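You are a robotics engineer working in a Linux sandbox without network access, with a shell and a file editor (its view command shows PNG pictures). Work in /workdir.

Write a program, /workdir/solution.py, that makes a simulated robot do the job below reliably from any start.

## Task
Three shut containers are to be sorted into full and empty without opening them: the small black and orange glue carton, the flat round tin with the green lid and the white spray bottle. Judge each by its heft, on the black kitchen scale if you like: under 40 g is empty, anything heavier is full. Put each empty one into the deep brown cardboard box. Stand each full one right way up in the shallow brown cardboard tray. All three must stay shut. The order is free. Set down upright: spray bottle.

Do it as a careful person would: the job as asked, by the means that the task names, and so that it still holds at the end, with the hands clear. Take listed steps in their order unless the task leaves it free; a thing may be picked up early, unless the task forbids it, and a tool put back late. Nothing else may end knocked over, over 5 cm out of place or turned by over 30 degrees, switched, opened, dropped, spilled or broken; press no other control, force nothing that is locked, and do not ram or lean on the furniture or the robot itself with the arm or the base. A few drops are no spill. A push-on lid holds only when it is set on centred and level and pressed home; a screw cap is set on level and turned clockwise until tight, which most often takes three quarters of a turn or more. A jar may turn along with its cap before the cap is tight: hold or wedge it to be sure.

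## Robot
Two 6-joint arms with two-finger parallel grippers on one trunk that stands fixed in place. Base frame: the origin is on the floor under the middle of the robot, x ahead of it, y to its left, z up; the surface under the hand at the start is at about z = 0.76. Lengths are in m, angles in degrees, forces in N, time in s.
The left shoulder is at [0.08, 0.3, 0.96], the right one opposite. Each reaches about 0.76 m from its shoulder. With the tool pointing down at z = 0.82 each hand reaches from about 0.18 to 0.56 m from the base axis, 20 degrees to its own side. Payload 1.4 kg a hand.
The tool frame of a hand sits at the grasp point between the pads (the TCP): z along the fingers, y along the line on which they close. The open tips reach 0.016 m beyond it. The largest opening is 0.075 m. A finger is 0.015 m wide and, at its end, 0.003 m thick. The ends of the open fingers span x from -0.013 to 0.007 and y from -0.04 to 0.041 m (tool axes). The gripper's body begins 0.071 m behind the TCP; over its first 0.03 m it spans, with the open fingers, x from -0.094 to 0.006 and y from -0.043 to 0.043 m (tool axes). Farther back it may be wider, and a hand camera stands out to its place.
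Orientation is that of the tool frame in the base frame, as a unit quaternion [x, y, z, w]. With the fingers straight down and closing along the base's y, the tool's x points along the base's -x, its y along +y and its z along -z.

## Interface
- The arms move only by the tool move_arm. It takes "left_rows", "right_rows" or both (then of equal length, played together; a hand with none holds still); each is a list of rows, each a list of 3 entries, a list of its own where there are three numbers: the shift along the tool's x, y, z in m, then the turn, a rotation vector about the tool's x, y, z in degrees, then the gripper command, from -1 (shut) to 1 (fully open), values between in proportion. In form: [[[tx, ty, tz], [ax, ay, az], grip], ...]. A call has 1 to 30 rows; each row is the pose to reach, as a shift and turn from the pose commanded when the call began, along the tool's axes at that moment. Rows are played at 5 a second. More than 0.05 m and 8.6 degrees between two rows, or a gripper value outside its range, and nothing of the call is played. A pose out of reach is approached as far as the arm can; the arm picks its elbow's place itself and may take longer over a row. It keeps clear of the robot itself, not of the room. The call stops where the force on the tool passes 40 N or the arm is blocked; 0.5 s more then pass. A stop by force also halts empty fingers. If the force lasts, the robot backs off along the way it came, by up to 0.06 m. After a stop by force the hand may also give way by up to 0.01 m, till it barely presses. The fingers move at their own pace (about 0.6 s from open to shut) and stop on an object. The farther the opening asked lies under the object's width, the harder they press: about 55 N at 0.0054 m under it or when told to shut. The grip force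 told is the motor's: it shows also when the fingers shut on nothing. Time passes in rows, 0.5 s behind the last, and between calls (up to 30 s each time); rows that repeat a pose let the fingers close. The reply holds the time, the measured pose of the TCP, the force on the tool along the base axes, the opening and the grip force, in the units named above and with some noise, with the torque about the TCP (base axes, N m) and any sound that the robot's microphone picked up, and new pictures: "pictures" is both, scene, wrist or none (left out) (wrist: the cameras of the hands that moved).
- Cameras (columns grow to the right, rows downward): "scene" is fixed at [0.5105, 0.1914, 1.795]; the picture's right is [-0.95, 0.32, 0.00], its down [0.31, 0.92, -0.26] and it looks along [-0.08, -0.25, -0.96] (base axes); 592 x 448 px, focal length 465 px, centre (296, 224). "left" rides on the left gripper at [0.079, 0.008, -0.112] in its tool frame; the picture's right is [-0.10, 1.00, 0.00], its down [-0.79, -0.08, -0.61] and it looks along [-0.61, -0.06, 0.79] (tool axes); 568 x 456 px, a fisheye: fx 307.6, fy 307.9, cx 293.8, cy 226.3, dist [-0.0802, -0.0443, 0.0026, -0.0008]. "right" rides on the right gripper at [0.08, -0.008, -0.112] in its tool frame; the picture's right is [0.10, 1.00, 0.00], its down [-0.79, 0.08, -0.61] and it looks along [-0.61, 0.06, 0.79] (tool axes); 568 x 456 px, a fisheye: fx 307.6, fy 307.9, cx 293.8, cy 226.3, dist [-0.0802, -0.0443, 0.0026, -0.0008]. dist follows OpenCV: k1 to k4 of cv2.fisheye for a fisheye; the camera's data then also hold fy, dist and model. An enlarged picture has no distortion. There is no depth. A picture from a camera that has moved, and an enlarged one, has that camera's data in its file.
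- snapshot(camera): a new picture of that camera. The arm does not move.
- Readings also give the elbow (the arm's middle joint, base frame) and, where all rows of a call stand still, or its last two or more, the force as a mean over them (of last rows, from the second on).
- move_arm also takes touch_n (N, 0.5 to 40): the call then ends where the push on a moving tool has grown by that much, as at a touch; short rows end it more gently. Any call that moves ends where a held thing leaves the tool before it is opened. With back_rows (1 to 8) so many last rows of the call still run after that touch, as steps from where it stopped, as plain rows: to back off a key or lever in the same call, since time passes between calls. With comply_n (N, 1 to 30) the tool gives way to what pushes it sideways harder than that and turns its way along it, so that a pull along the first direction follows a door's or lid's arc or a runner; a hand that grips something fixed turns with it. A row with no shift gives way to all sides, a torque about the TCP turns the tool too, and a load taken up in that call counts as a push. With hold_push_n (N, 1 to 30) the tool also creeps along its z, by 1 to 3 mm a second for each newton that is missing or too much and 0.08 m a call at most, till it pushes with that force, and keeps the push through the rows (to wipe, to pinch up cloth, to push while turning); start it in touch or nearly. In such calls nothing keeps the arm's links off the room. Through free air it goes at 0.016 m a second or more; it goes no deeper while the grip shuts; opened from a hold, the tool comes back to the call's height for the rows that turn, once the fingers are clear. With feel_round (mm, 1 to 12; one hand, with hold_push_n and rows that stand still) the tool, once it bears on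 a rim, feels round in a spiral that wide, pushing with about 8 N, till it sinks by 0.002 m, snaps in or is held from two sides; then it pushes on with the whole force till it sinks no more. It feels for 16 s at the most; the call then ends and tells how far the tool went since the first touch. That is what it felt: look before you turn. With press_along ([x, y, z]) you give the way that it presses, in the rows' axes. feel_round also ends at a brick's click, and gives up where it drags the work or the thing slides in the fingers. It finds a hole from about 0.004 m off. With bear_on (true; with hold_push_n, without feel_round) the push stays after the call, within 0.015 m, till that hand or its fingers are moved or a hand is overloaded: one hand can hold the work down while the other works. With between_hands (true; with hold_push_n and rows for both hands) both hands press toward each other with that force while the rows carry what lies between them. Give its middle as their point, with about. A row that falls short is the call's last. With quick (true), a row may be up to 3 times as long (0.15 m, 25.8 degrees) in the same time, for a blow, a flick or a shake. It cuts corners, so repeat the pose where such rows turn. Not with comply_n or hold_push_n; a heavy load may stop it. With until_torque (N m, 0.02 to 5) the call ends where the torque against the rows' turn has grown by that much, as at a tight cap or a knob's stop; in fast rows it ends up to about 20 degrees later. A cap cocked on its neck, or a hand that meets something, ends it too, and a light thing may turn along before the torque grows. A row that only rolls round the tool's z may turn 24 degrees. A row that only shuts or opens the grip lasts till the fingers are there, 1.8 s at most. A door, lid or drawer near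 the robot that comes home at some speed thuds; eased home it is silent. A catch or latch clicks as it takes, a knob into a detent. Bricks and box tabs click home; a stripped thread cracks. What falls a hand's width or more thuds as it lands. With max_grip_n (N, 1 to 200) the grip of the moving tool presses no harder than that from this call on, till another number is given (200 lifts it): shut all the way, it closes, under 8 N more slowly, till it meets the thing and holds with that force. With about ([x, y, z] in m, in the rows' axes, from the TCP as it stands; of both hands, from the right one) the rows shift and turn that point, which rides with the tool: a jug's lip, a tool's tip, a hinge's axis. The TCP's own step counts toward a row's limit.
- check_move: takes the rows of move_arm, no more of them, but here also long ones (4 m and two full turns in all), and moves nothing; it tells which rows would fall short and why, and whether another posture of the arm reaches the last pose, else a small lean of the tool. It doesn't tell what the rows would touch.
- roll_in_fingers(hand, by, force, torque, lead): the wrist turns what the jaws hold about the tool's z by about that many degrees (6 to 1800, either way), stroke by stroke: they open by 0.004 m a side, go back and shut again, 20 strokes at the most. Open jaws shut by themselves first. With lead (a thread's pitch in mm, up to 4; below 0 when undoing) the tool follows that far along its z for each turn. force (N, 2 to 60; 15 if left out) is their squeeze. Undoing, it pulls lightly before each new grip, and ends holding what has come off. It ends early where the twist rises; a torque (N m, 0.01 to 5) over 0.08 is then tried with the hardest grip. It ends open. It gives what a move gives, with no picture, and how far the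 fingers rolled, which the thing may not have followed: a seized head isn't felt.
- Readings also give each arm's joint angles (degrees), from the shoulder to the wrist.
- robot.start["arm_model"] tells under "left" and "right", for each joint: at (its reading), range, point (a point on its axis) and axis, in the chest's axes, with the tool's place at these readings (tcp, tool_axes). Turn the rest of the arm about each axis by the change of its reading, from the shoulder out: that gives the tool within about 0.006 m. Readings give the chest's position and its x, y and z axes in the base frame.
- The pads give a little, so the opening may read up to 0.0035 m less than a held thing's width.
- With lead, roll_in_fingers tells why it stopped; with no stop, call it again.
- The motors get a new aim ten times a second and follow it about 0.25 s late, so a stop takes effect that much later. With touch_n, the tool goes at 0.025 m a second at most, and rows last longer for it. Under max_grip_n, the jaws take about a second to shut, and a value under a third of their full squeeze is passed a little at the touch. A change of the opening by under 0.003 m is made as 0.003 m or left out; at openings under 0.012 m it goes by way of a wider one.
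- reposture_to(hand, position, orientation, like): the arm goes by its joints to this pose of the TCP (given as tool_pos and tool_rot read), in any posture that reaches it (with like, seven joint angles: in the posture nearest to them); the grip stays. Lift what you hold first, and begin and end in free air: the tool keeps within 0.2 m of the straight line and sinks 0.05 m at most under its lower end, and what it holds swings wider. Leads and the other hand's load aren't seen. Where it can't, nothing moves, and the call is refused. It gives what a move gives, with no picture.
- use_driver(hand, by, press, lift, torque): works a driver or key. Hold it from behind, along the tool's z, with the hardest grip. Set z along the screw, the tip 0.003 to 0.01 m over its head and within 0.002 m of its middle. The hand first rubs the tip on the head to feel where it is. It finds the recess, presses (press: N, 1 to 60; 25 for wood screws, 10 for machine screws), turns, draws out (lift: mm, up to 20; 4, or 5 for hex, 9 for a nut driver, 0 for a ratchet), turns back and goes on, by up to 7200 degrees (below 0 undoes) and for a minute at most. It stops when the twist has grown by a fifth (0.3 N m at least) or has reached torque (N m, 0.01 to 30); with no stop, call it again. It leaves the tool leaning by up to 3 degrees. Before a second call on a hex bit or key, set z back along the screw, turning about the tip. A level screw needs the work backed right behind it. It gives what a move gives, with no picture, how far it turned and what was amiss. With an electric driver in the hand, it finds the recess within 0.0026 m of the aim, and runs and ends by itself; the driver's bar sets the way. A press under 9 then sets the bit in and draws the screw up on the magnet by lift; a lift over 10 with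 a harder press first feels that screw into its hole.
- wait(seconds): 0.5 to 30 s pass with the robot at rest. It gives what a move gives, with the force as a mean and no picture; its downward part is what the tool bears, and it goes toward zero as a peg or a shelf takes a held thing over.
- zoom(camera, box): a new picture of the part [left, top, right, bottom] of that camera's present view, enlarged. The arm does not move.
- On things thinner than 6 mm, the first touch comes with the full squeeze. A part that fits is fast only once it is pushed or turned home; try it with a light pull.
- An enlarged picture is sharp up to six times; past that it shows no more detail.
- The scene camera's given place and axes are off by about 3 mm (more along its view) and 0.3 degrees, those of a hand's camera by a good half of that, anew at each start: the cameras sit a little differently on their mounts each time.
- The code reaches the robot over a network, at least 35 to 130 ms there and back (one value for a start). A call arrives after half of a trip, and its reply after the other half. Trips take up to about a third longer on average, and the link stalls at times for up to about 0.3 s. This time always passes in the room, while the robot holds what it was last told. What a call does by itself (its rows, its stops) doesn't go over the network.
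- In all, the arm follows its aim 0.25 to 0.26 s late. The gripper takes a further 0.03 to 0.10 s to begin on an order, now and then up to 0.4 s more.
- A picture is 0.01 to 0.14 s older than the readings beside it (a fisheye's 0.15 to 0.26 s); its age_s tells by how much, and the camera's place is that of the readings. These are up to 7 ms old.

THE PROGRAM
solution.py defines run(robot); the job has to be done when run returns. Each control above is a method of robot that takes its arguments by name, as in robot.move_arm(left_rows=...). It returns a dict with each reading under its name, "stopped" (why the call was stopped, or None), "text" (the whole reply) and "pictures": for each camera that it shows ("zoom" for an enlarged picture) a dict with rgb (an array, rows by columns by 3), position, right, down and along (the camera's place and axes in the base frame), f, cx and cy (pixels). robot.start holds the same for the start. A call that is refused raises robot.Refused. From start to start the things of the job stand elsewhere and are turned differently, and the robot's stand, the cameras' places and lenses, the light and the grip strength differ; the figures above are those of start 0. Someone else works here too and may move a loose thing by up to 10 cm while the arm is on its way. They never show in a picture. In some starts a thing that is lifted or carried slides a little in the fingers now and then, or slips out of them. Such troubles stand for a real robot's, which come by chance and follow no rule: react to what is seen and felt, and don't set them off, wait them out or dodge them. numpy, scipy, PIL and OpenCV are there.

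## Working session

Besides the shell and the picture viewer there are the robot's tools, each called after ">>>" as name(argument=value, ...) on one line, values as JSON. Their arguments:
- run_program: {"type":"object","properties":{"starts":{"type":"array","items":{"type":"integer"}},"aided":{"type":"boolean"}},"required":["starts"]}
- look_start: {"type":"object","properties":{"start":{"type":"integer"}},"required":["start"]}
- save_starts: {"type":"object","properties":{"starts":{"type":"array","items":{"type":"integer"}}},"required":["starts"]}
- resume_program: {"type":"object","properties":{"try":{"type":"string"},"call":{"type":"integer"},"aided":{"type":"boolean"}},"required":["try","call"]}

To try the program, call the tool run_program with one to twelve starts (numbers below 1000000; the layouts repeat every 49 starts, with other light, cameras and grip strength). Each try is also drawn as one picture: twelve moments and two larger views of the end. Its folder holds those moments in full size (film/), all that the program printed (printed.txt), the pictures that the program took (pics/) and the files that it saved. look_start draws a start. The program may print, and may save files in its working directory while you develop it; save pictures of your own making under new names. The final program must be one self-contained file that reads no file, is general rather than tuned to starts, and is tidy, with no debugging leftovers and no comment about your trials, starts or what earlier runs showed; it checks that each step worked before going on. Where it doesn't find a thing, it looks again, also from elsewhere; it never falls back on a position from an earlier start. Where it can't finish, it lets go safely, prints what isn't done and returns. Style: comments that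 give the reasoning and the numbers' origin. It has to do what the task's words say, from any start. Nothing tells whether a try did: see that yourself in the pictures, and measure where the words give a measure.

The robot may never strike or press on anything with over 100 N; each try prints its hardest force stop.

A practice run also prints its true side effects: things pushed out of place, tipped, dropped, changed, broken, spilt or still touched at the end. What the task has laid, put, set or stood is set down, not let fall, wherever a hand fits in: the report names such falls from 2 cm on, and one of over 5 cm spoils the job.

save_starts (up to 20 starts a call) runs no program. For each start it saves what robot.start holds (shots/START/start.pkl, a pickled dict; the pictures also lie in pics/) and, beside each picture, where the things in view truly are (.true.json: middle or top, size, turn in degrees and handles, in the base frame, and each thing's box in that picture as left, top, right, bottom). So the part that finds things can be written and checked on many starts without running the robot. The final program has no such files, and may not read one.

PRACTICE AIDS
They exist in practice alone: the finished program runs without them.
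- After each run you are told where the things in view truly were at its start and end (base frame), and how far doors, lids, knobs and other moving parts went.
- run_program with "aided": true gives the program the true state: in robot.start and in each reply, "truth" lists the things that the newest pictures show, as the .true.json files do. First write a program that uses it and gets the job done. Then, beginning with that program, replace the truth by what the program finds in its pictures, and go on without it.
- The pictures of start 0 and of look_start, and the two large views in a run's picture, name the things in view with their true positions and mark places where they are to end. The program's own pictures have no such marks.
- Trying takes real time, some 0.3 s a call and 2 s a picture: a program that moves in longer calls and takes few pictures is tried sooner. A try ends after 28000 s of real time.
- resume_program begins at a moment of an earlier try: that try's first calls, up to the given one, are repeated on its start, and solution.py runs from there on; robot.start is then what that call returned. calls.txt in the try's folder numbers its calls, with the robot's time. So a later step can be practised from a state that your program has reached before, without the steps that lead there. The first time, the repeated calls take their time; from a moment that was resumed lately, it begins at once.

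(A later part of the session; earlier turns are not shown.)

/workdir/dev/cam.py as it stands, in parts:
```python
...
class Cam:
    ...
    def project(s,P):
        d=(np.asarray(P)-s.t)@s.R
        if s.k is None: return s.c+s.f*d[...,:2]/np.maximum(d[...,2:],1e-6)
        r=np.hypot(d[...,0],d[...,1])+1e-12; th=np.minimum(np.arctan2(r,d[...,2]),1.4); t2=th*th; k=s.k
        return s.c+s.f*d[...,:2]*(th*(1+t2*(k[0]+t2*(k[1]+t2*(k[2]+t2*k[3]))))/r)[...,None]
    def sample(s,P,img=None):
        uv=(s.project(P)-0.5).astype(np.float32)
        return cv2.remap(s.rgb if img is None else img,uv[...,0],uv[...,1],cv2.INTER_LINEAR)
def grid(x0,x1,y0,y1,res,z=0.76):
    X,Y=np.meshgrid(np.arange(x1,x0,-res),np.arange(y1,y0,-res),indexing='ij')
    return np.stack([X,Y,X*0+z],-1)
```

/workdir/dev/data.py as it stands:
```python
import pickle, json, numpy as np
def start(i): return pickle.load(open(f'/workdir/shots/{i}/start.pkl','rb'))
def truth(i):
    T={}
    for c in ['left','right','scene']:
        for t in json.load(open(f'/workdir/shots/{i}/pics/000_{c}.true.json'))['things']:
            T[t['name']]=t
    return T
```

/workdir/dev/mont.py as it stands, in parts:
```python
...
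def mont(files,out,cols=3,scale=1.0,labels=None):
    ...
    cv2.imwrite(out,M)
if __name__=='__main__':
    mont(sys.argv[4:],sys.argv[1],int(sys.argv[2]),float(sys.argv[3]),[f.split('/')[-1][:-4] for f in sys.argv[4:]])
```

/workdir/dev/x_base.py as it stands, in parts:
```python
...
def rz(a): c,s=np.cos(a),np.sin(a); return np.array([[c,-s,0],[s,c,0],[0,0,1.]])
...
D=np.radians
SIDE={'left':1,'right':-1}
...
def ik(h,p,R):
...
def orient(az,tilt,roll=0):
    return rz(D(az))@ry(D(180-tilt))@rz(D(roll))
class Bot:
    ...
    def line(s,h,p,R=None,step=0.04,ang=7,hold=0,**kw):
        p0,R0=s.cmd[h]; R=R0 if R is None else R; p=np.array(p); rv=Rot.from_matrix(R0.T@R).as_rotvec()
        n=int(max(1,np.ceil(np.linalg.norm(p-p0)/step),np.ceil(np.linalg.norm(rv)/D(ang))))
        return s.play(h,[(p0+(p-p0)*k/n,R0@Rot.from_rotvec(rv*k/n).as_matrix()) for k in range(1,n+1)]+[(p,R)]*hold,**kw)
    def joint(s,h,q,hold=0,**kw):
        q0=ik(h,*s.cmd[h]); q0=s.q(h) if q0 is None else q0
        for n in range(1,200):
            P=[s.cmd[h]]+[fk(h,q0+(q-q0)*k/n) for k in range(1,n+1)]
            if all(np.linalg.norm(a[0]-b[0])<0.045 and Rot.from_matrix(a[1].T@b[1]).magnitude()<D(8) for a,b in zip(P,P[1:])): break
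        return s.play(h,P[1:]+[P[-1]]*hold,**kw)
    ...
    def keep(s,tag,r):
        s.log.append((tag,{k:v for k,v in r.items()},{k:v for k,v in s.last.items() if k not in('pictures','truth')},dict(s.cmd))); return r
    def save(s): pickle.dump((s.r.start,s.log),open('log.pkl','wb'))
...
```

View /workdir/dev/m.png

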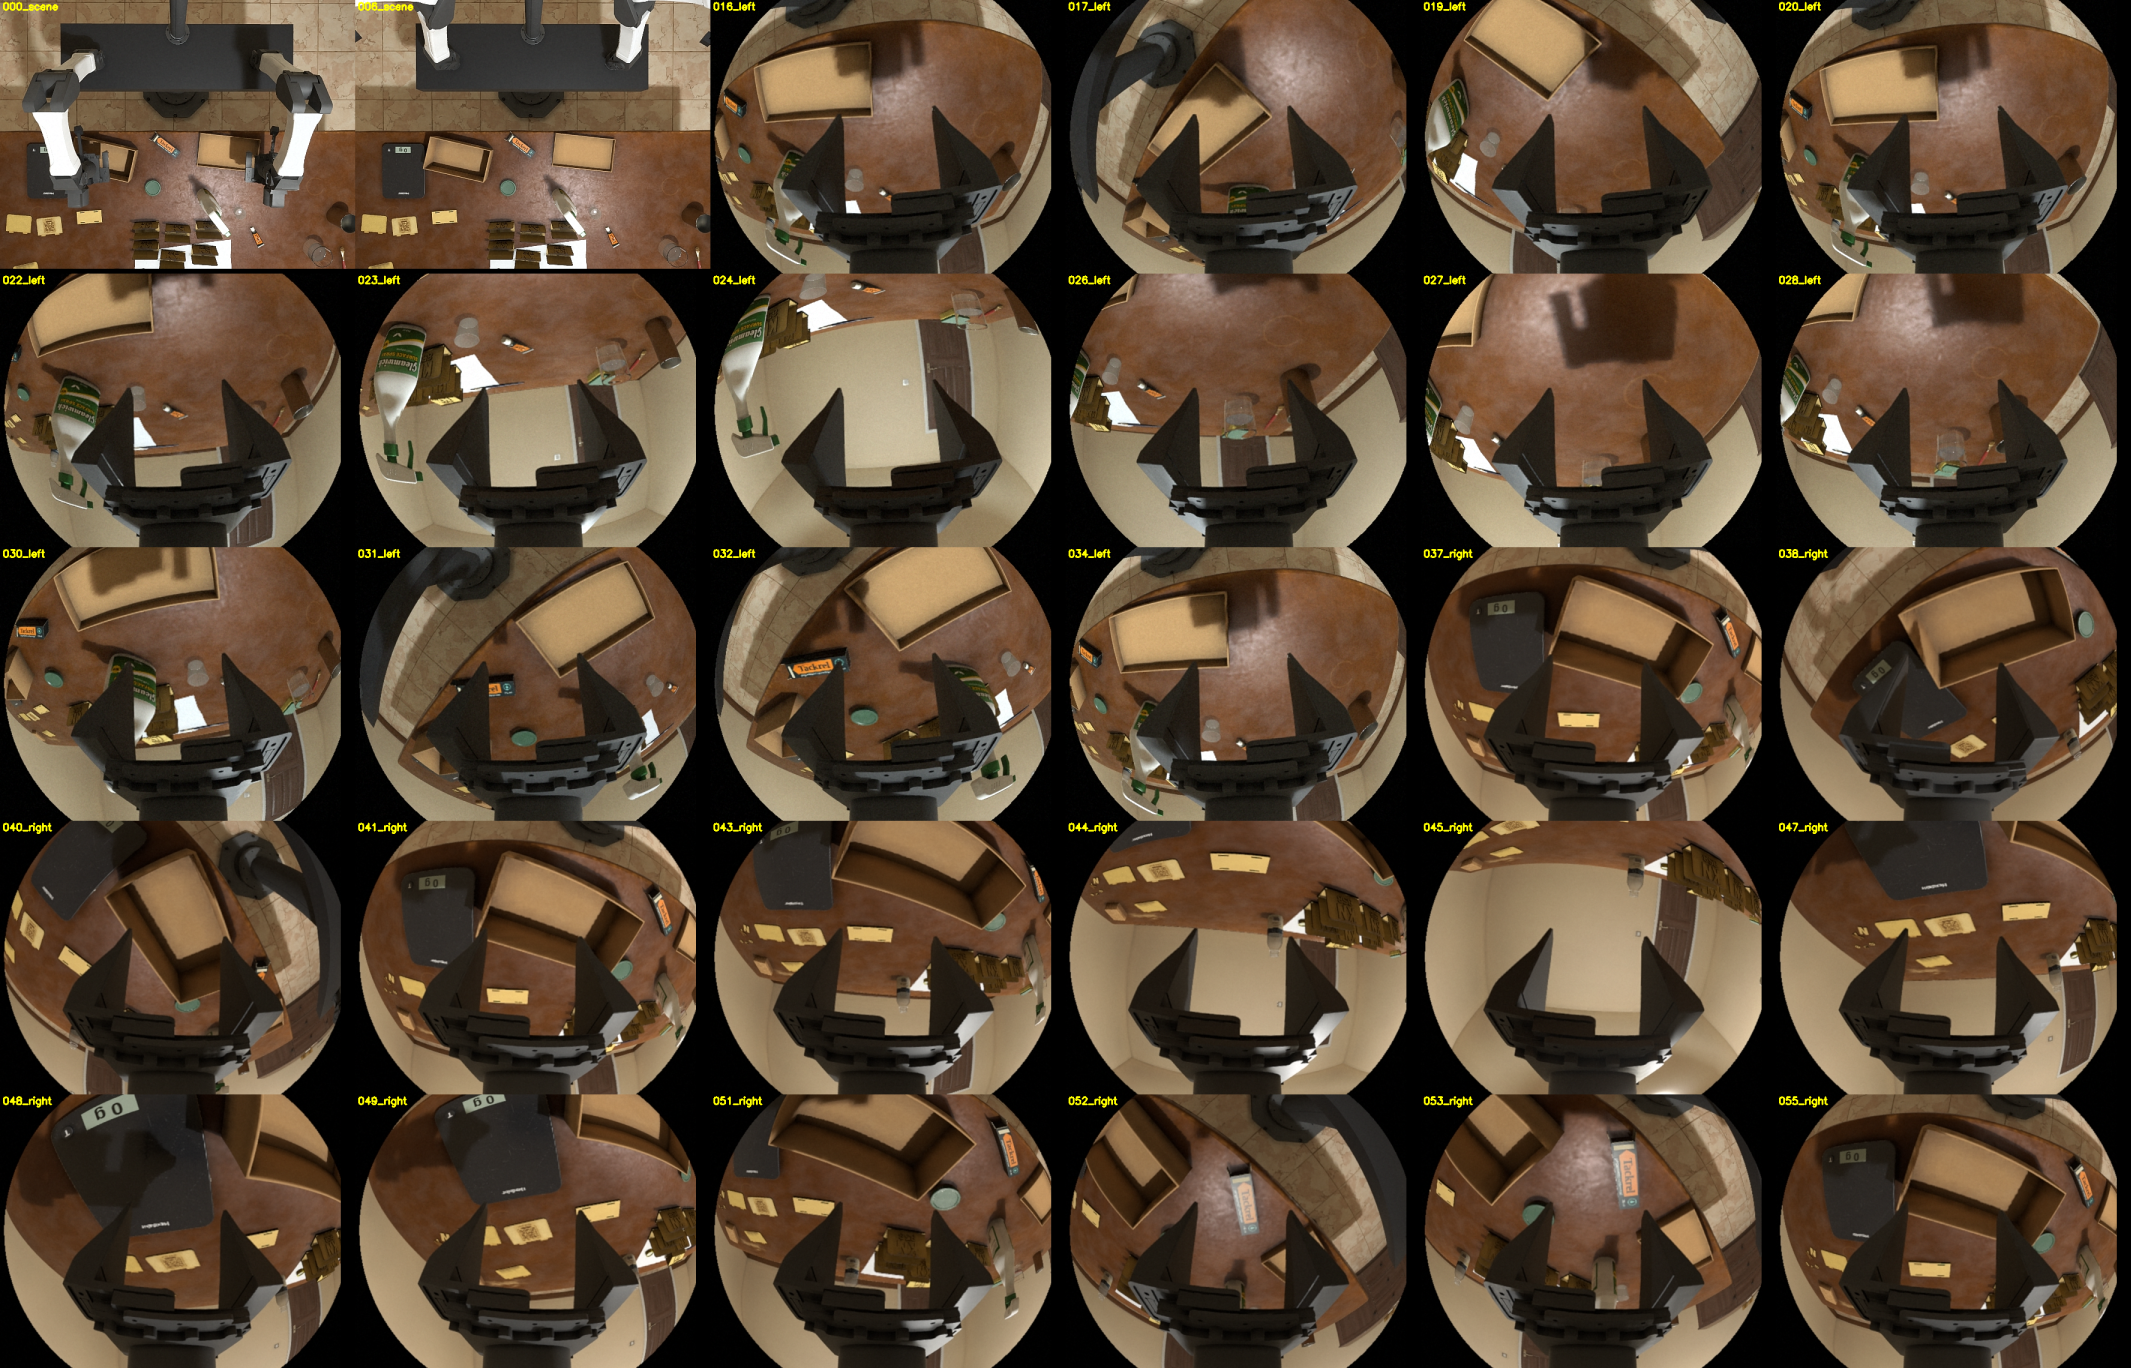

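View /workdir/runs/007_start21/film.png

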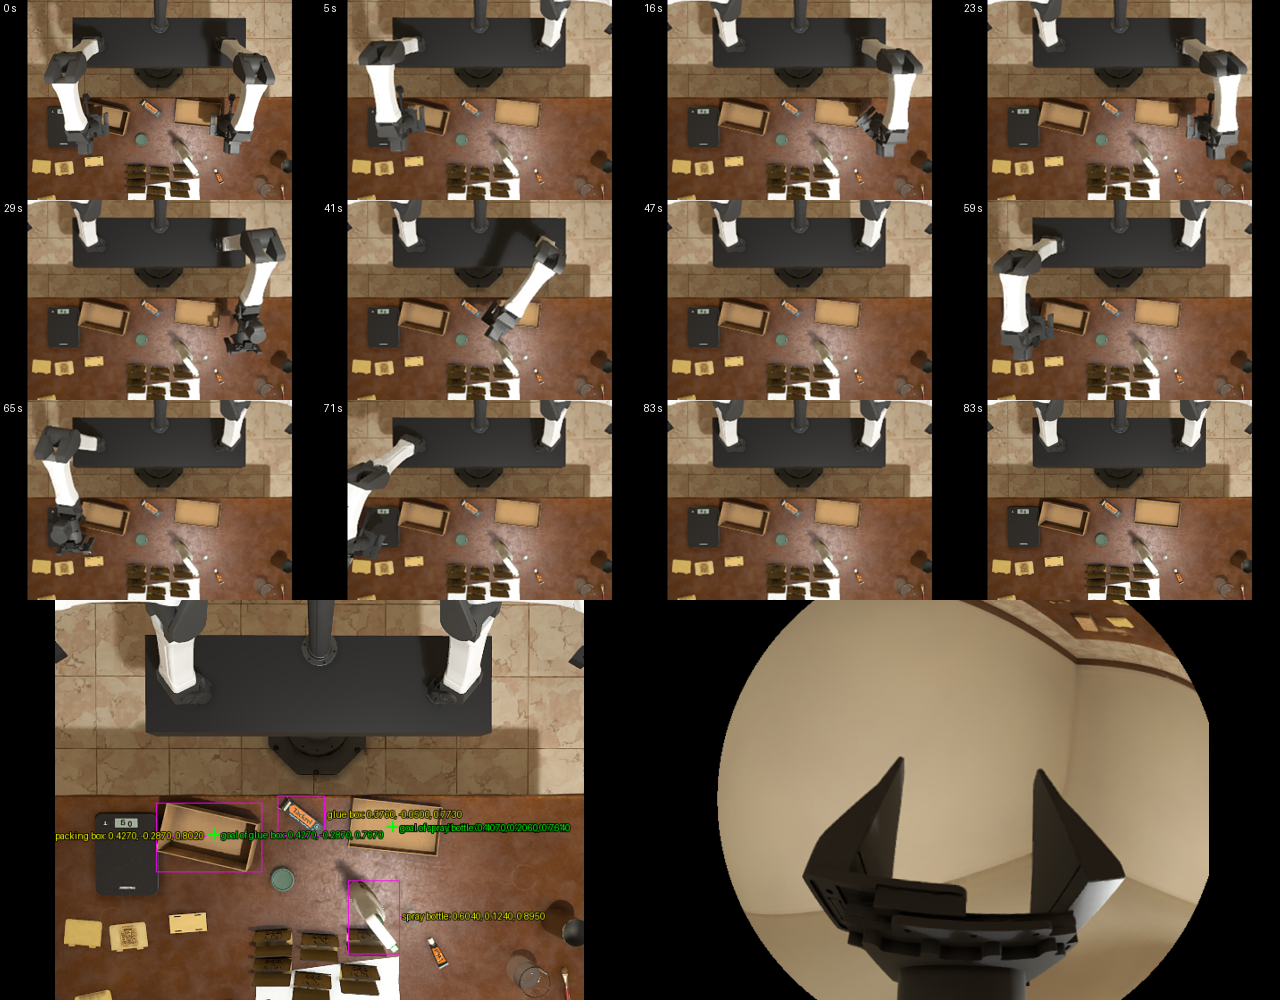

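```bash
cd /workdir; cat > dev/t2.py <<'E'
import sys; sys.path.insert(0,'dev')
from data import *; from cam import *; from mont import mont
st,log=pickle.load(open('runs/007_start21/log.pkl','rb'))
G=grid(0.25,0.85,-0.7,0.6,0.002)
acc=np.zeros(G.shape,np.float32); w=np.zeros(G.shape[:2],np.float32)
for tag,r,last,cmd in log:
    if tag=='mosaic':
        c=Cam(r['pictures']['zoom']); uv=c.project(G); ok=(uv>1).all(-1)&(uv<np.array(c.rgb.shape[1::-1])-1).all(-1)
        acc[ok]+=c.sample(G,cv2.GaussianBlur(c.rgb,(0,0),1))[ok]; w+=ok
M=acc/np.maximum(w,1)[...,None]
ims=[]
H=[Cam(r['pictures'][tag]).sample(G).astype(np.float32) for tag,r,last,cmd in log if tag in('left','right')]
def g(x): return cv2.cvtColor(np.clip(x,0,255).astype(np.uint8),cv2.COLOR_GRAY2BGR)
for o in [M,H[0],H[12],H[14],H[26]]:
    L=np.log(cv2.GaussianBlur(o,(0,0),1)+3)
    ims+=[o[:,:,::-1].astype(np.uint8),g((L[...,0]-L[...,1])*350),g((L[...,1]-L[...,2])*300)]
mont(ims,'dev/m.png',3,1)
E
python3 dev/t2.py
```

```text
(no output)
```

View /workdir/dev/m.png

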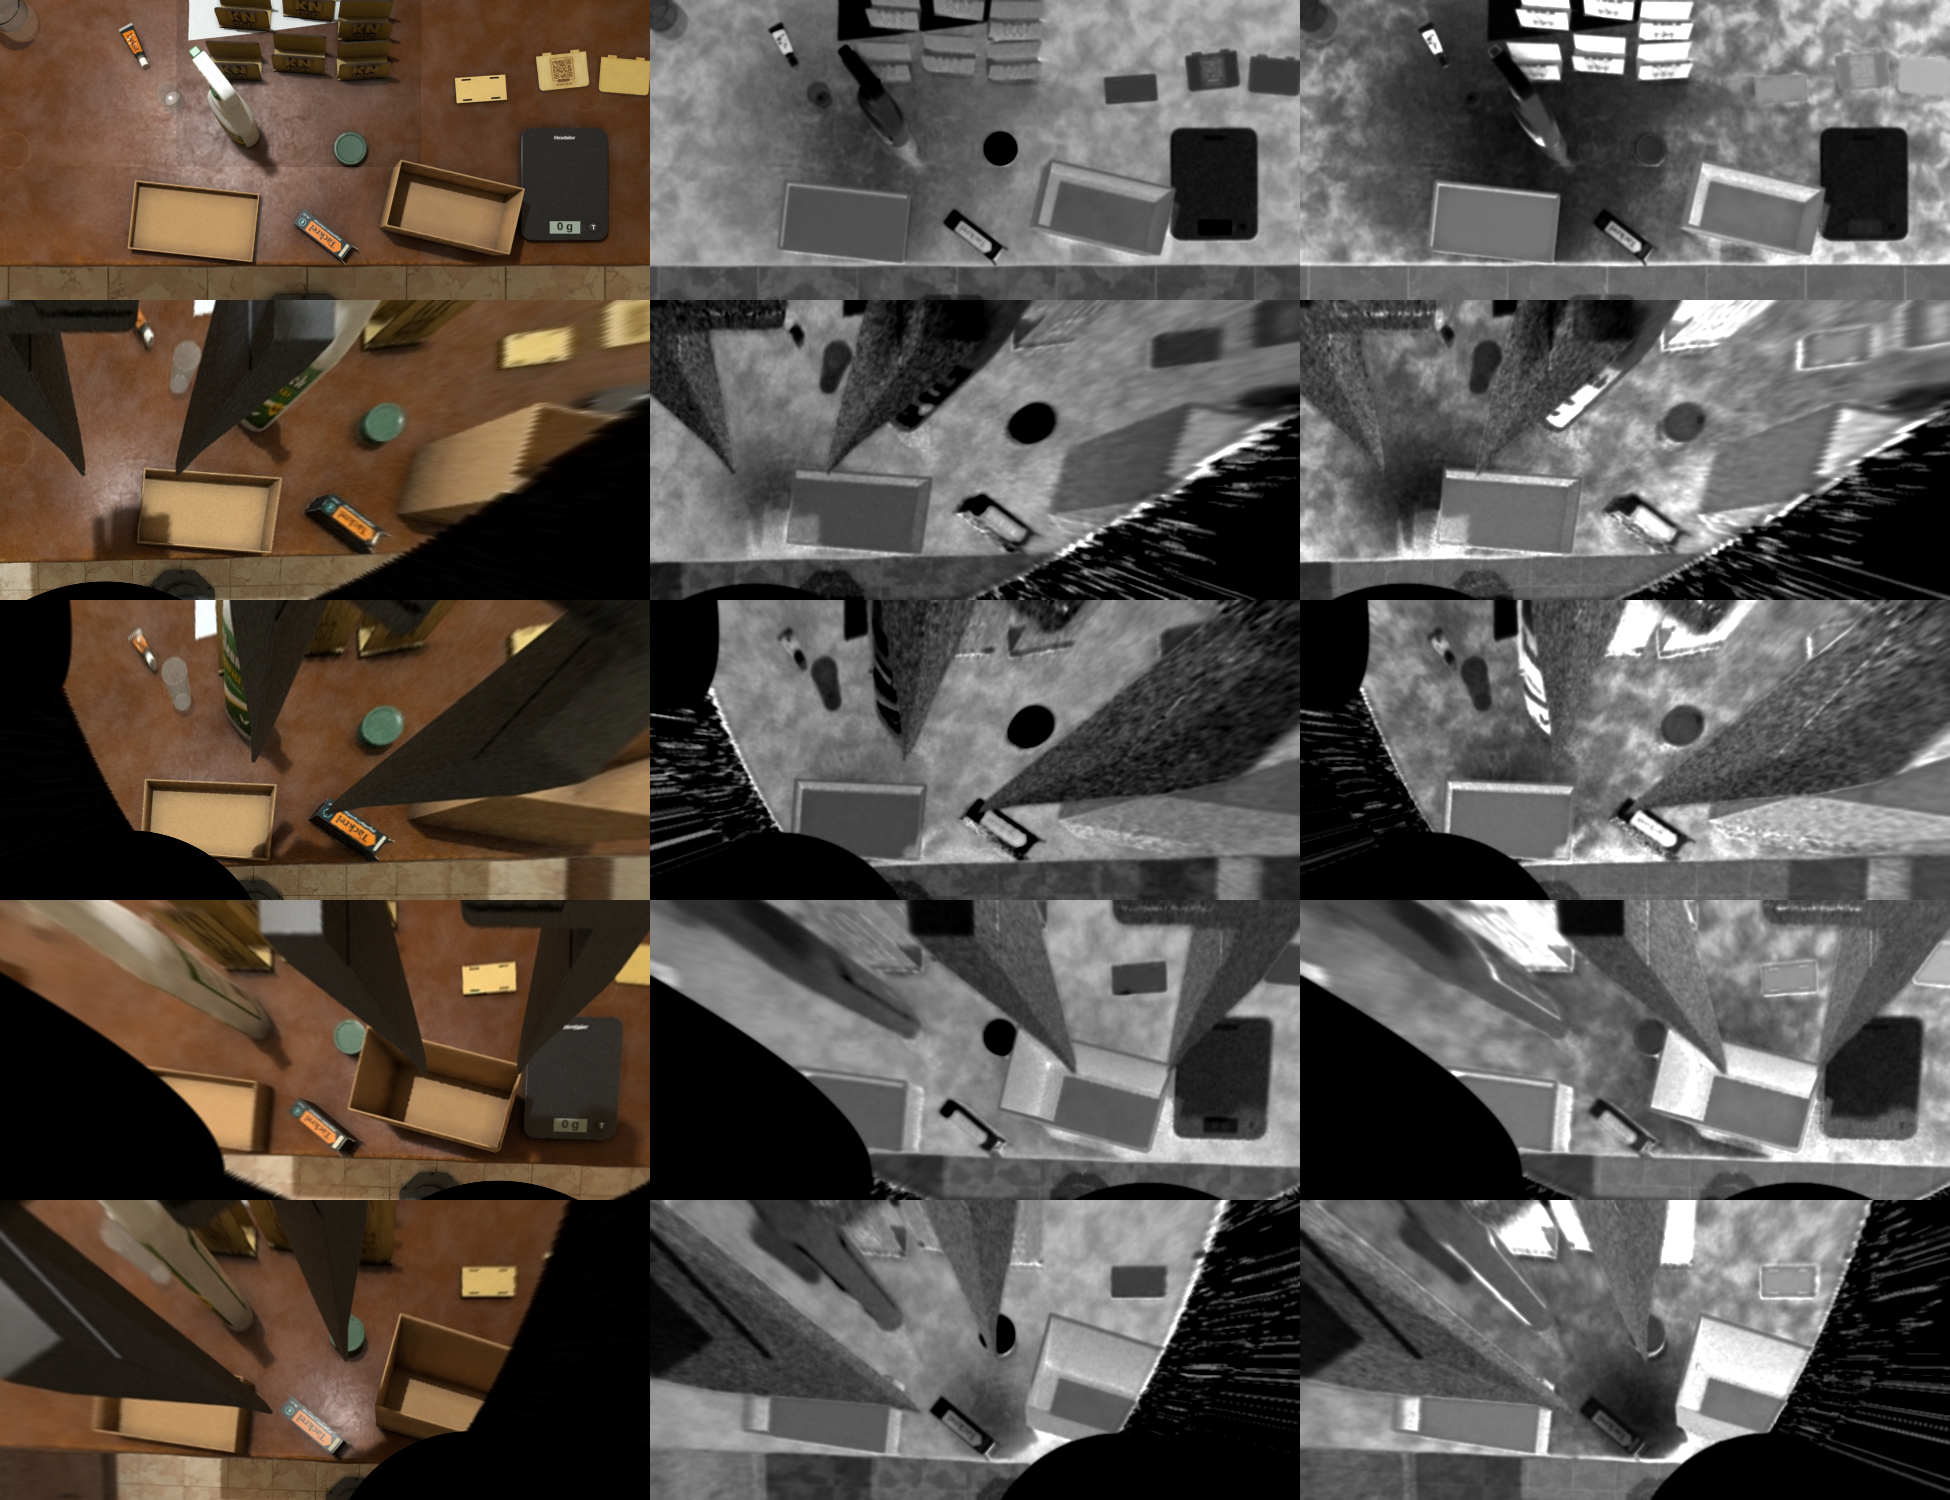

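```bash
cd /workdir; cat > dev/x2.py <<'E'
def proj(c,p):
    d=np.array(p)-c['position']; x,y,z=d@c['right'],d@c['down'],d@c['along']
    return c['cx']+c['f']*x/z, c['cy']+c['f']*y/z
def run(robot):
    b=Bot(robot)
    T={t['name']:t for t in robot.start['truth']}
    for h,s in SIDE.items():
        p,R=b.cmd[h]
        if p[2]<0.95: b.line(h,p+[-0.03,0,0.07])
        b.joint(h,D([-55,-20,60,70,90,0]),hold=2)
    c=b.keep('scene',robot.snapshot(camera='scene'))['pictures']['scene']
    def zoom(tag,p,r):
        u,v=proj(c,p); r=r*c['f']/np.linalg.norm(np.array(p)-c['position'])
        try: b.keep(tag,robot.zoom(camera='scene',box=[max(0,int(u-r*1.32)),max(0,int(v-r)),min(592,int(u+r*1.32)),min(448,int(v+r))]))
        except robot.Refused as e: print(e)
    for n,r in [('glue box',0.07),('tin lid',0.05),('spray bottle',0.15),('kitchen scale',0.14),('packing box',0.15),('box lid',0.15)]:
        if n in T: zoom(n,T[n]['centre'],r)
    zoom('head',np.array(T['spray bottle']['centre'])+[0,0,0.1],0.06)
    h='right'
    for (x,y,z,az,tilt,roll) in [(0.5,-0.15,1.05,20,70,0),(0.5,-0.15,1.05,20,70,90),(0.5,-0.15,1.05,20,70,-90)]:
        p=np.array([x,y,z]); R=orient(az,tilt,roll)
        b.joint(h,ik(h,p,R),hold=3); zoom('hand',p+R@[0,0,-0.12],0.15)
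    b.save()
E
cat dev/x_base.py dev/x2.py > solution.py
```

```text
(no output)
```

>>> run_program(starts=[39,28,13,12], aided=true)

```text
start 39: the program ran to its end; ended at 23 s after 18 calls; force stops 0; side effects: none; picture: runs/008_start39/film.png
truly, at the start (base frame, m): glue box middle [0.359, -0.023, 0.773], turned 69.0 degrees; packing box middle [0.467, -0.277, 0.802], turned -13.0 degrees; needle tin middle [0.55, -0.05, 0.768], turned 90.0 degrees; carton lid top [0.439, 0.259, 0.764], turned 29.0 degrees; spray bottle middle [0.622, 0.048, 0.895], turned 27.0 degrees; box lid middle [0.439, 0.259, 0.772], turned 29.0 degrees; kitchen scale middle [0.48, -0.47, 0.769], turned -90.0 degrees; kitchen scale tare button middle [0.394, -0.525, 0.779], slid to -0.0 (shut 0.0, open 0.002); glue box flap middle [0.342, -0.071, 0.777], turned to 90.0 degrees (shut 90.0, open 0.0); mixing cup middle [0.65, 0.3, 0.781], turned 90.0 degrees; slotted base middle [0.67, -0.31, 0.763], turned 94.0 degrees; tin lid middle [0.55, -0.05, 0.774], turned 90.0 degrees; spray bottle trigger middle [0.589, 0.031, 0.985], turned to -0.0 degrees (shut 0.0, open 20.0); glue cap middle [0.72, 0.356, 0.771], turned -144.0 degrees; napkin holder middle [0.715, 0.175, 0.797], turned 88.0 degrees; engraved panel middle [0.708, -0.473, 0.761], turned 96.0 degrees
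truly, at the end (base frame, m): glue box middle [0.359, -0.023, 0.773], turned 69.0 degrees; packing box middle [0.467, -0.277, 0.802], turned -13.0 degrees; needle tin middle [0.55, -0.05, 0.768], turned 90.0 degrees; carton lid top [0.439, 0.259, 0.764], turned 29.0 degrees; spray bottle middle [0.622, 0.048, 0.895], turned 27.0 degrees; spray bottle trigger middle [0.589, 0.031, 0.985], turned to -0.0 degrees (shut 0.0, open 20.0); tin lid middle [0.55, -0.05, 0.774], turned 90.0 degrees; glue box flap middle [0.342, -0.071, 0.777], turned to 90.0 degrees (shut 90.0, open 0.0); napkin holder middle [0.715, -0.075, 0.797], turned 93.0 degrees; slotted base middle [0.67, -0.31, 0.763], turned 94.0 degrees; napkin holder middle [0.792, -0.077, 0.797], turned 89.0 degrees; napkin holder middle [0.728, 0.05, 0.797], turned 86.0 degrees; kitchen scale middle [0.48, -0.47, 0.769], turned -90.0 degrees
truly, parts that move: kitchen scale tare button slides from 0 (shut) to 2 (open) mm: -0 at the start, -0 to -0 on the way, -0 at the end; glue box flap turns from 90 (shut) to 0 (open) degrees: 90 at the start, 90 to 90 on the way, 90 at the end; spray bottle trigger turns from 0 (shut) to 20 (open) degrees: -0 at the start, -0 to -0 on the way, -0 at the end

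start 28: the program ran to its end; ended at 23 s after 18 calls; force stops 0; side effects: none; picture: runs/008_start28/film.png
truly, at the start (base frame, m): glue box middle [0.406, -0.072, 0.773], turned 6.0 degrees; packing box middle [0.413, -0.247, 0.802], turned 0.0 degrees; needle tin middle [0.55, -0.1, 0.768], turned 90.0 degrees; carton lid top [0.398, 0.147, 0.764], turned -96.0 degrees; spray bottle middle [0.609, 0.115, 0.895], turned -68.0 degrees; box lid middle [0.398, 0.147, 0.772], turned -96.0 degrees; glue box flap middle [0.356, -0.078, 0.777], turned to 90.0 degrees (shut 90.0, open 0.0); kitchen scale middle [0.48, -0.52, 0.769], turned -90.0 degrees; spray bottle trigger middle [0.595, 0.149, 0.985], turned to -0.0 degrees (shut 0.0, open 20.0); tin lid middle [0.55, -0.1, 0.774], turned 90.0 degrees; mixing cup middle [0.65, 0.25, 0.781], turned 90.0 degrees; kitchen scale tare button middle [0.394, -0.575, 0.779], slid to -0.0 (shut 0.0, open 0.002); slotted base middle [0.67, -0.36, 0.763], turned 94.0 degrees; glue cap middle [0.72, 0.306, 0.771], turned -144.0 degrees; napkin holder middle [0.715, -0.125, 0.797], turned 93.0 degrees; napkin holder middle [0.715, 0.125, 0.797], turned 88.0 degrees
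truly, at the end (base frame, m): glue box middle [0.406, -0.072, 0.773], turned 6.0 degrees; packing box middle [0.413, -0.247, 0.802], turned 0.0 degrees; needle tin middle [0.55, -0.1, 0.768], turned 90.0 degrees; carton lid top [0.398, 0.147, 0.764], turned -96.0 degrees; spray bottle middle [0.609, 0.115, 0.895], turned -68.0 degrees; tin lid middle [0.55, -0.1, 0.774], turned 90.0 degrees; glue box flap middle [0.356, -0.078, 0.777], turned to 90.0 degrees (shut 90.0, open 0.0); spray bottle trigger middle [0.595, 0.149, 0.985], turned to -0.0 degrees (shut 0.0, open 20.0); napkin holder middle [0.715, -0.125, 0.797], turned 93.0 degrees; napkin holder middle [0.728, 0.0, 0.797], turned 86.0 degrees; slotted base middle [0.67, -0.36, 0.763], turned 94.0 degrees; napkin holder middle [0.792, -0.127, 0.797], turned 89.0 degrees; box lid middle [0.398, 0.147, 0.772], turned -96.0 degrees; napkin holder middle [0.715, 0.125, 0.797], turned 88.0 degrees
truly, parts that move: glue box flap turns from 90 (shut) to 0 (open) degrees: 90 at the start, 90 to 90 on the way, 90 at the end; spray bottle trigger turns from 0 (shut) to 20 (open) degrees: -0 at the start, -0 to -0 on the way, -0 at the end; kitchen scale tare button slides from 0 (shut) to 2 (open) mm: -0 at the start, -0 to -0 on the way, -0 at the end

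start 13: the program ran to its end; ended at 24 s after 18 calls; force stops 0; side effects: none; picture: runs/008_start13/film.png
truly, at the start (base frame, m): glue box middle [0.471, 0.004, 0.773], turned 84.0 degrees; packing box middle [0.483, -0.239, 0.802], turned -56.0 degrees; needle tin middle [0.55, -0.05, 0.768], turned 90.0 degrees; carton lid top [0.452, 0.32, 0.764], turned -45.0 degrees; spray bottle middle [0.568, 0.081, 0.895], turned -50.0 degrees; box lid middle [0.452, 0.32, 0.772], turned -45.0 degrees; kitchen scale middle [0.48, -0.47, 0.769], turned -90.0 degrees; kitchen scale tare button middle [0.394, -0.525, 0.779], slid to -0.0 (shut 0.0, open 0.002); spray bottle trigger middle [0.545, 0.109, 0.985], turned to -0.0 degrees (shut 0.0, open 20.0); mixing cup middle [0.65, 0.3, 0.781], turned 90.0 degrees; glue box flap middle [0.465, -0.046, 0.777], turned to 90.0 degrees (shut 90.0, open 0.0); slotted base middle [0.67, -0.31, 0.763], turned 94.0 degrees; tin lid middle [0.55, -0.05, 0.774], turned 90.0 degrees; glue cap middle [0.72, 0.356, 0.771], turned -144.0 degrees; napkin holder middle [0.715, 0.175, 0.797], turned 88.0 degrees; engraved panel middle [0.708, -0.473, 0.761], turned 96.0 degrees
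truly, at the end (base frame, m): glue box middle [0.471, 0.004, 0.773], turned 84.0 degrees; packing box middle [0.483, -0.239, 0.802], turned -56.0 degrees; needle tin middle [0.55, -0.05, 0.768], turned 90.0 degrees; carton lid top [0.452, 0.32, 0.764], turned -45.0 degrees; spray bottle middle [0.568, 0.081, 0.895], turned -50.0 degrees; spray bottle trigger middle [0.545, 0.109, 0.985], turned to -0.0 degrees (shut 0.0, open 20.0); glue box flap middle [0.465, -0.046, 0.777], turned to 90.0 degrees (shut 90.0, open 0.0); tin lid middle [0.55, -0.05, 0.774], turned 90.0 degrees; napkin holder middle [0.715, -0.075, 0.797], turned 93.0 degrees; slotted base middle [0.67, -0.31, 0.763], turned 94.0 degrees; napkin holder middle [0.792, -0.077, 0.797], turned 89.0 degrees; napkin holder middle [0.728, 0.05, 0.797], turned 86.0 degrees; kitchen scale middle [0.48, -0.47, 0.769], turned -90.0 degrees
truly, parts that move: kitchen scale tare button slides from 0 (shut) to 2 (open) mm: -0 at the start, -0 to -0 on the way, -0 at the end; spray bottle trigger turns from 0 (shut) to 20 (open) degrees: -0 at the start, -0 to -0 on the way, -0 at the end; glue box flap turns from 90 (shut) to 0 (open) degrees: 90 at the start, 90 to 90 on the way, 90 at the end

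start 12: the program ran to its end; ended at 25 s after 18 calls; force stops 0; side effects: none; picture: runs/008_start12/film.png
truly, at the start (base frame, m): glue box middle [0.446, -0.04, 0.773], turned 70.0 degrees; packing box middle [0.494, -0.274, 0.802], turned 176.0 degrees; needle tin middle [0.6, -0.1, 0.768], turned 90.0 degrees; carton lid top [0.489, 0.285, 0.764], turned -110.0 degrees; spray bottle middle [0.666, 0.096, 0.895], turned 72.0 degrees; box lid middle [0.489, 0.285, 0.772], turned -110.0 degrees; glue box flap middle [0.429, -0.088, 0.777], turned to 90.0 degrees (shut 90.0, open 0.0); kitchen scale middle [0.53, -0.52, 0.769], turned -90.0 degrees; kitchen scale tare button middle [0.444, -0.575, 0.779], slid to -0.0 (shut 0.0, open 0.002); tin lid middle [0.6, -0.1, 0.774], turned 90.0 degrees; mixing cup middle [0.7, 0.25, 0.781], turned 90.0 degrees; slotted base middle [0.72, -0.36, 0.763], turned 94.0 degrees; spray bottle trigger middle [0.655, 0.061, 0.985], turned to -0.0 degrees (shut 0.0, open 20.0); glue cap middle [0.77, 0.306, 0.771], turned -144.0 degrees; napkin holder middle [0.765, -0.125, 0.797], turned 93.0 degrees; napkin holder middle [0.765, 0.125, 0.797], turned 88.0 degrees
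truly, at the end (base frame, m): glue box middle [0.446, -0.04, 0.773], turned 70.0 degrees; packing box middle [0.494, -0.274, 0.802], turned 176.0 degrees; needle tin middle [0.6, -0.1, 0.768], turned 90.0 degrees; carton lid top [0.489, 0.285, 0.764], turned -110.0 degrees; spray bottle middle [0.666, 0.096, 0.895], turned 72.0 degrees; spray bottle trigger middle [0.655, 0.061, 0.985], turned to -0.0 degrees (shut 0.0, open 20.0); glue box flap middle [0.429, -0.088, 0.777], turned to 90.0 degrees (shut 90.0, open 0.0); tin lid middle [0.6, -0.1, 0.774], turned 90.0 degrees; napkin holder middle [0.765, -0.125, 0.797], turned 93.0 degrees; napkin holder middle [0.778, 0.0, 0.797], turned 86.0 degrees; slotted base middle [0.72, -0.36, 0.763], turned 94.0 degrees; napkin holder middle [0.842, -0.127, 0.797], turned 89.0 degrees
truly, parts that move: glue box flap turns from 90 (shut) to 0 (open) degrees: 90 at the start, 90 to 90 on the way, 90 at the end; kitchen scale tare button slides from 0 (shut) to 2 (open) mm: -0 at the start, -0 to -0 on the way, -0 at the end; spray bottle trigger turns from 0 (shut) to 20 (open) degrees: -0 at the start, -0 to -0 on the way, -0 at the end
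```

```bash
cd /workdir; cat > dev/t3.py <<'E'
import sys; sys.path.insert(0,'dev')
from data import *; from cam import *; from mont import mont
ims=[]
for i in [39,28,13,12]:
    st,log=pickle.load(open(f'runs/008_start{i}/log.pkl','rb'))
    for tag,r,last,cmd in log:
        if tag in('spray bottle','head'): ims.append(r['pictures']['zoom']['rgb'][:,:,::-1])
for i in [39,12]:
    st,log=pickle.load(open(f'runs/008_start{i}/log.pkl','rb'))
    for tag,r,last,cmd in log:
        if tag in('hand','glue box'): ims.append(r['pictures']['zoom']['rgb'][:,:,::-1])
mont(ims,'dev/m.png',4,0.85)
E
python3 dev/t3.py
```

```text
(no output)
```

View /workdir/dev/m.png

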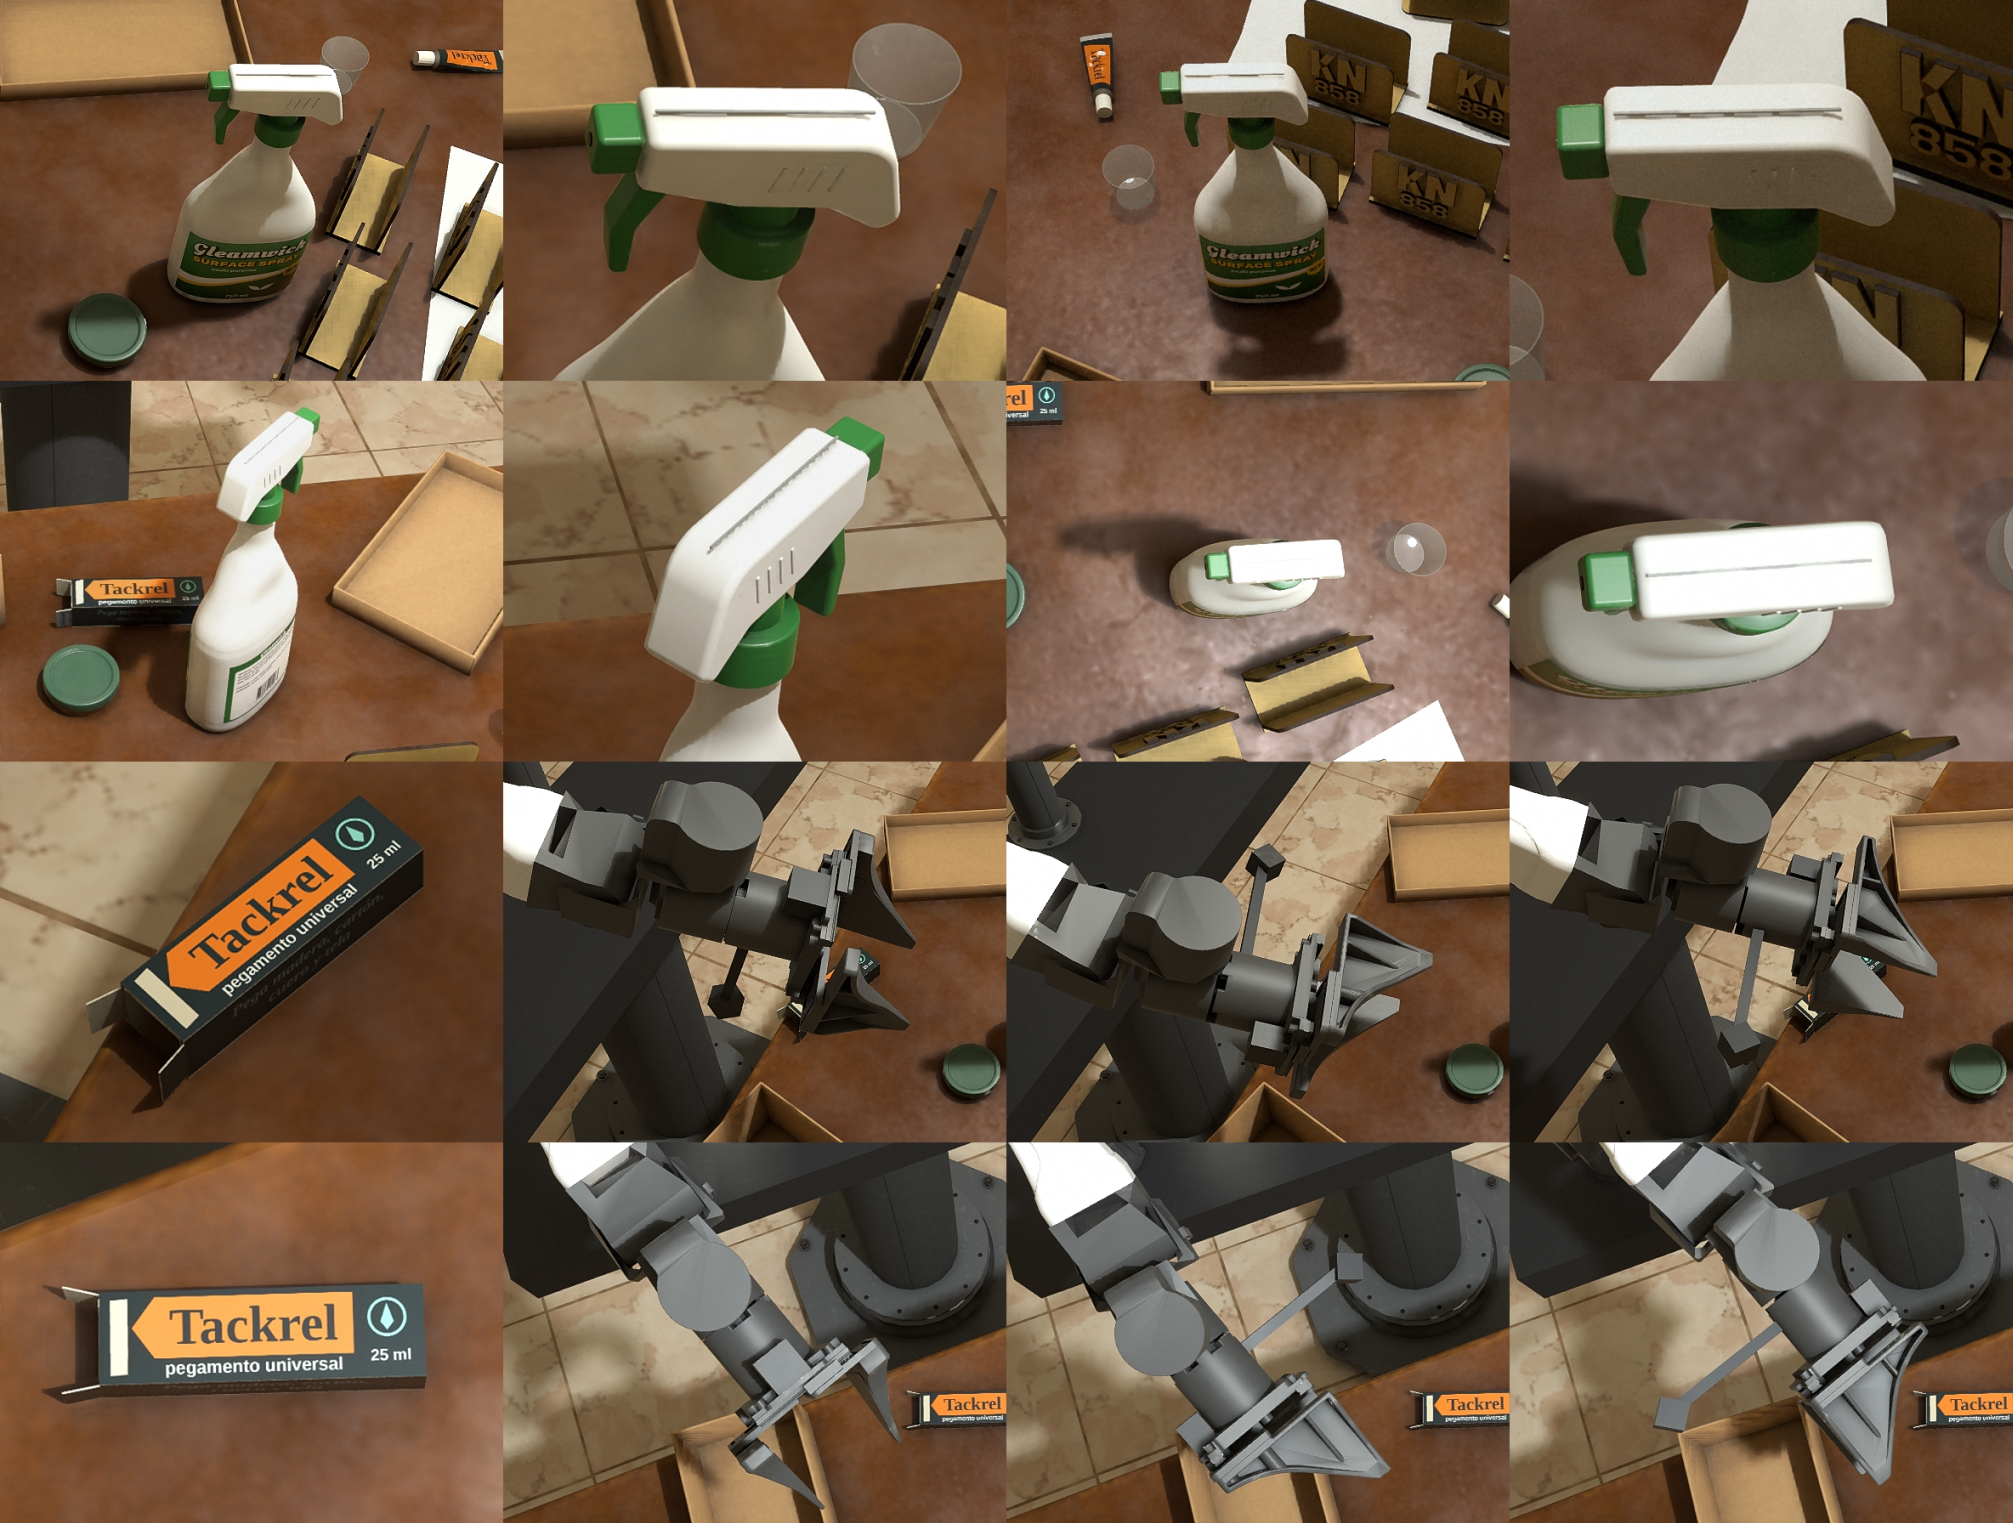

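```bash
cd /workdir; cat > dev/t4.py <<'E'
import sys; sys.path.insert(0,'dev')
from data import *; from cam import *; from mont import mont; from x_base import rz,D
def rect(c,o,a,b,ra,rb,res,step=0.01):
    A,B=np.meshgrid(np.arange(ra[0],ra[1],res),np.arange(rb[1],rb[0],-res))
    im=c.sample(o+A[...,None]*a+B[...,None]*b)[:,:,::-1].copy(); ov=im.copy()
    for v in np.arange(np.ceil(ra[0]/step),ra[1]/step):
        x=int(round((v*step-ra[0])/res)); cv2.line(ov,(x,0),(x,im.shape[0]),(255,255,0) if v%5==0 else (255,0,0),1)
    for v in np.arange(np.ceil(rb[0]/step),rb[1]/step):
        y=int(round((rb[1]-v*step)/res)); cv2.line(ov,(0,y),(im.shape[1],y),(255,255,0) if v%5==0 else (255,0,0),1)
    im=cv2.addWeighted(im,0.7,ov,0.3,0)
    for v in np.arange(np.ceil(ra[0]/step),ra[1]/step):
        if v%5==0: cv2.putText(im,'%d'%round(v*step*1000),(int((v*step-ra[0])/res),im.shape[0]-4),0,0.4,(0,255,255),1)
    for v in np.arange(np.ceil(rb[0]/step),rb[1]/step):
        if v%5==0: cv2.putText(im,'%d'%round(v*step*1000),(0,int((rb[1]-v*step)/res)),0,0.4,(0,255,255),1)
    return im
if __name__=='__main__':
    ims=[]
    for i,n,tag,z,ra,rb,res in [(12,'glue box','glue box',0.786,(-.08,.08),(-.04,.04),0.00025),(12,'spray bottle','head',1.03,(-.08,.08),(-.04,.04),0.00025),(13,'tin lid','tin lid',0.779,(-.08,.08),(-.04,.04),0.00025),
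         (12,'packing box','packing box',0.845,(-.16,.16),(-.08,.08),0.0005),(12,'box lid','box lid',0.785,(-.16,.16),(-.08,.08),0.0005),(39,'kitchen scale','kitchen scale',0.778,(-.12,.12),(-.16,.16),0.0005)]:
        st,log=pickle.load(open(f'runs/008_start{i}/log.pkl','rb')); t=truth(i)[n]; R=rz(D(t['yaw']))
        c=Cam([r for g,r,_,_ in log if g==tag][0]['pictures']['zoom'])
        ims.append(rect(c,np.array([*t['centre'][:2],z]),R[:,0],R[:,1],ra,rb,res))
    mont(ims,'dev/m.png',3,1)
E
python3 dev/t4.py
```

```text
(no output)
```

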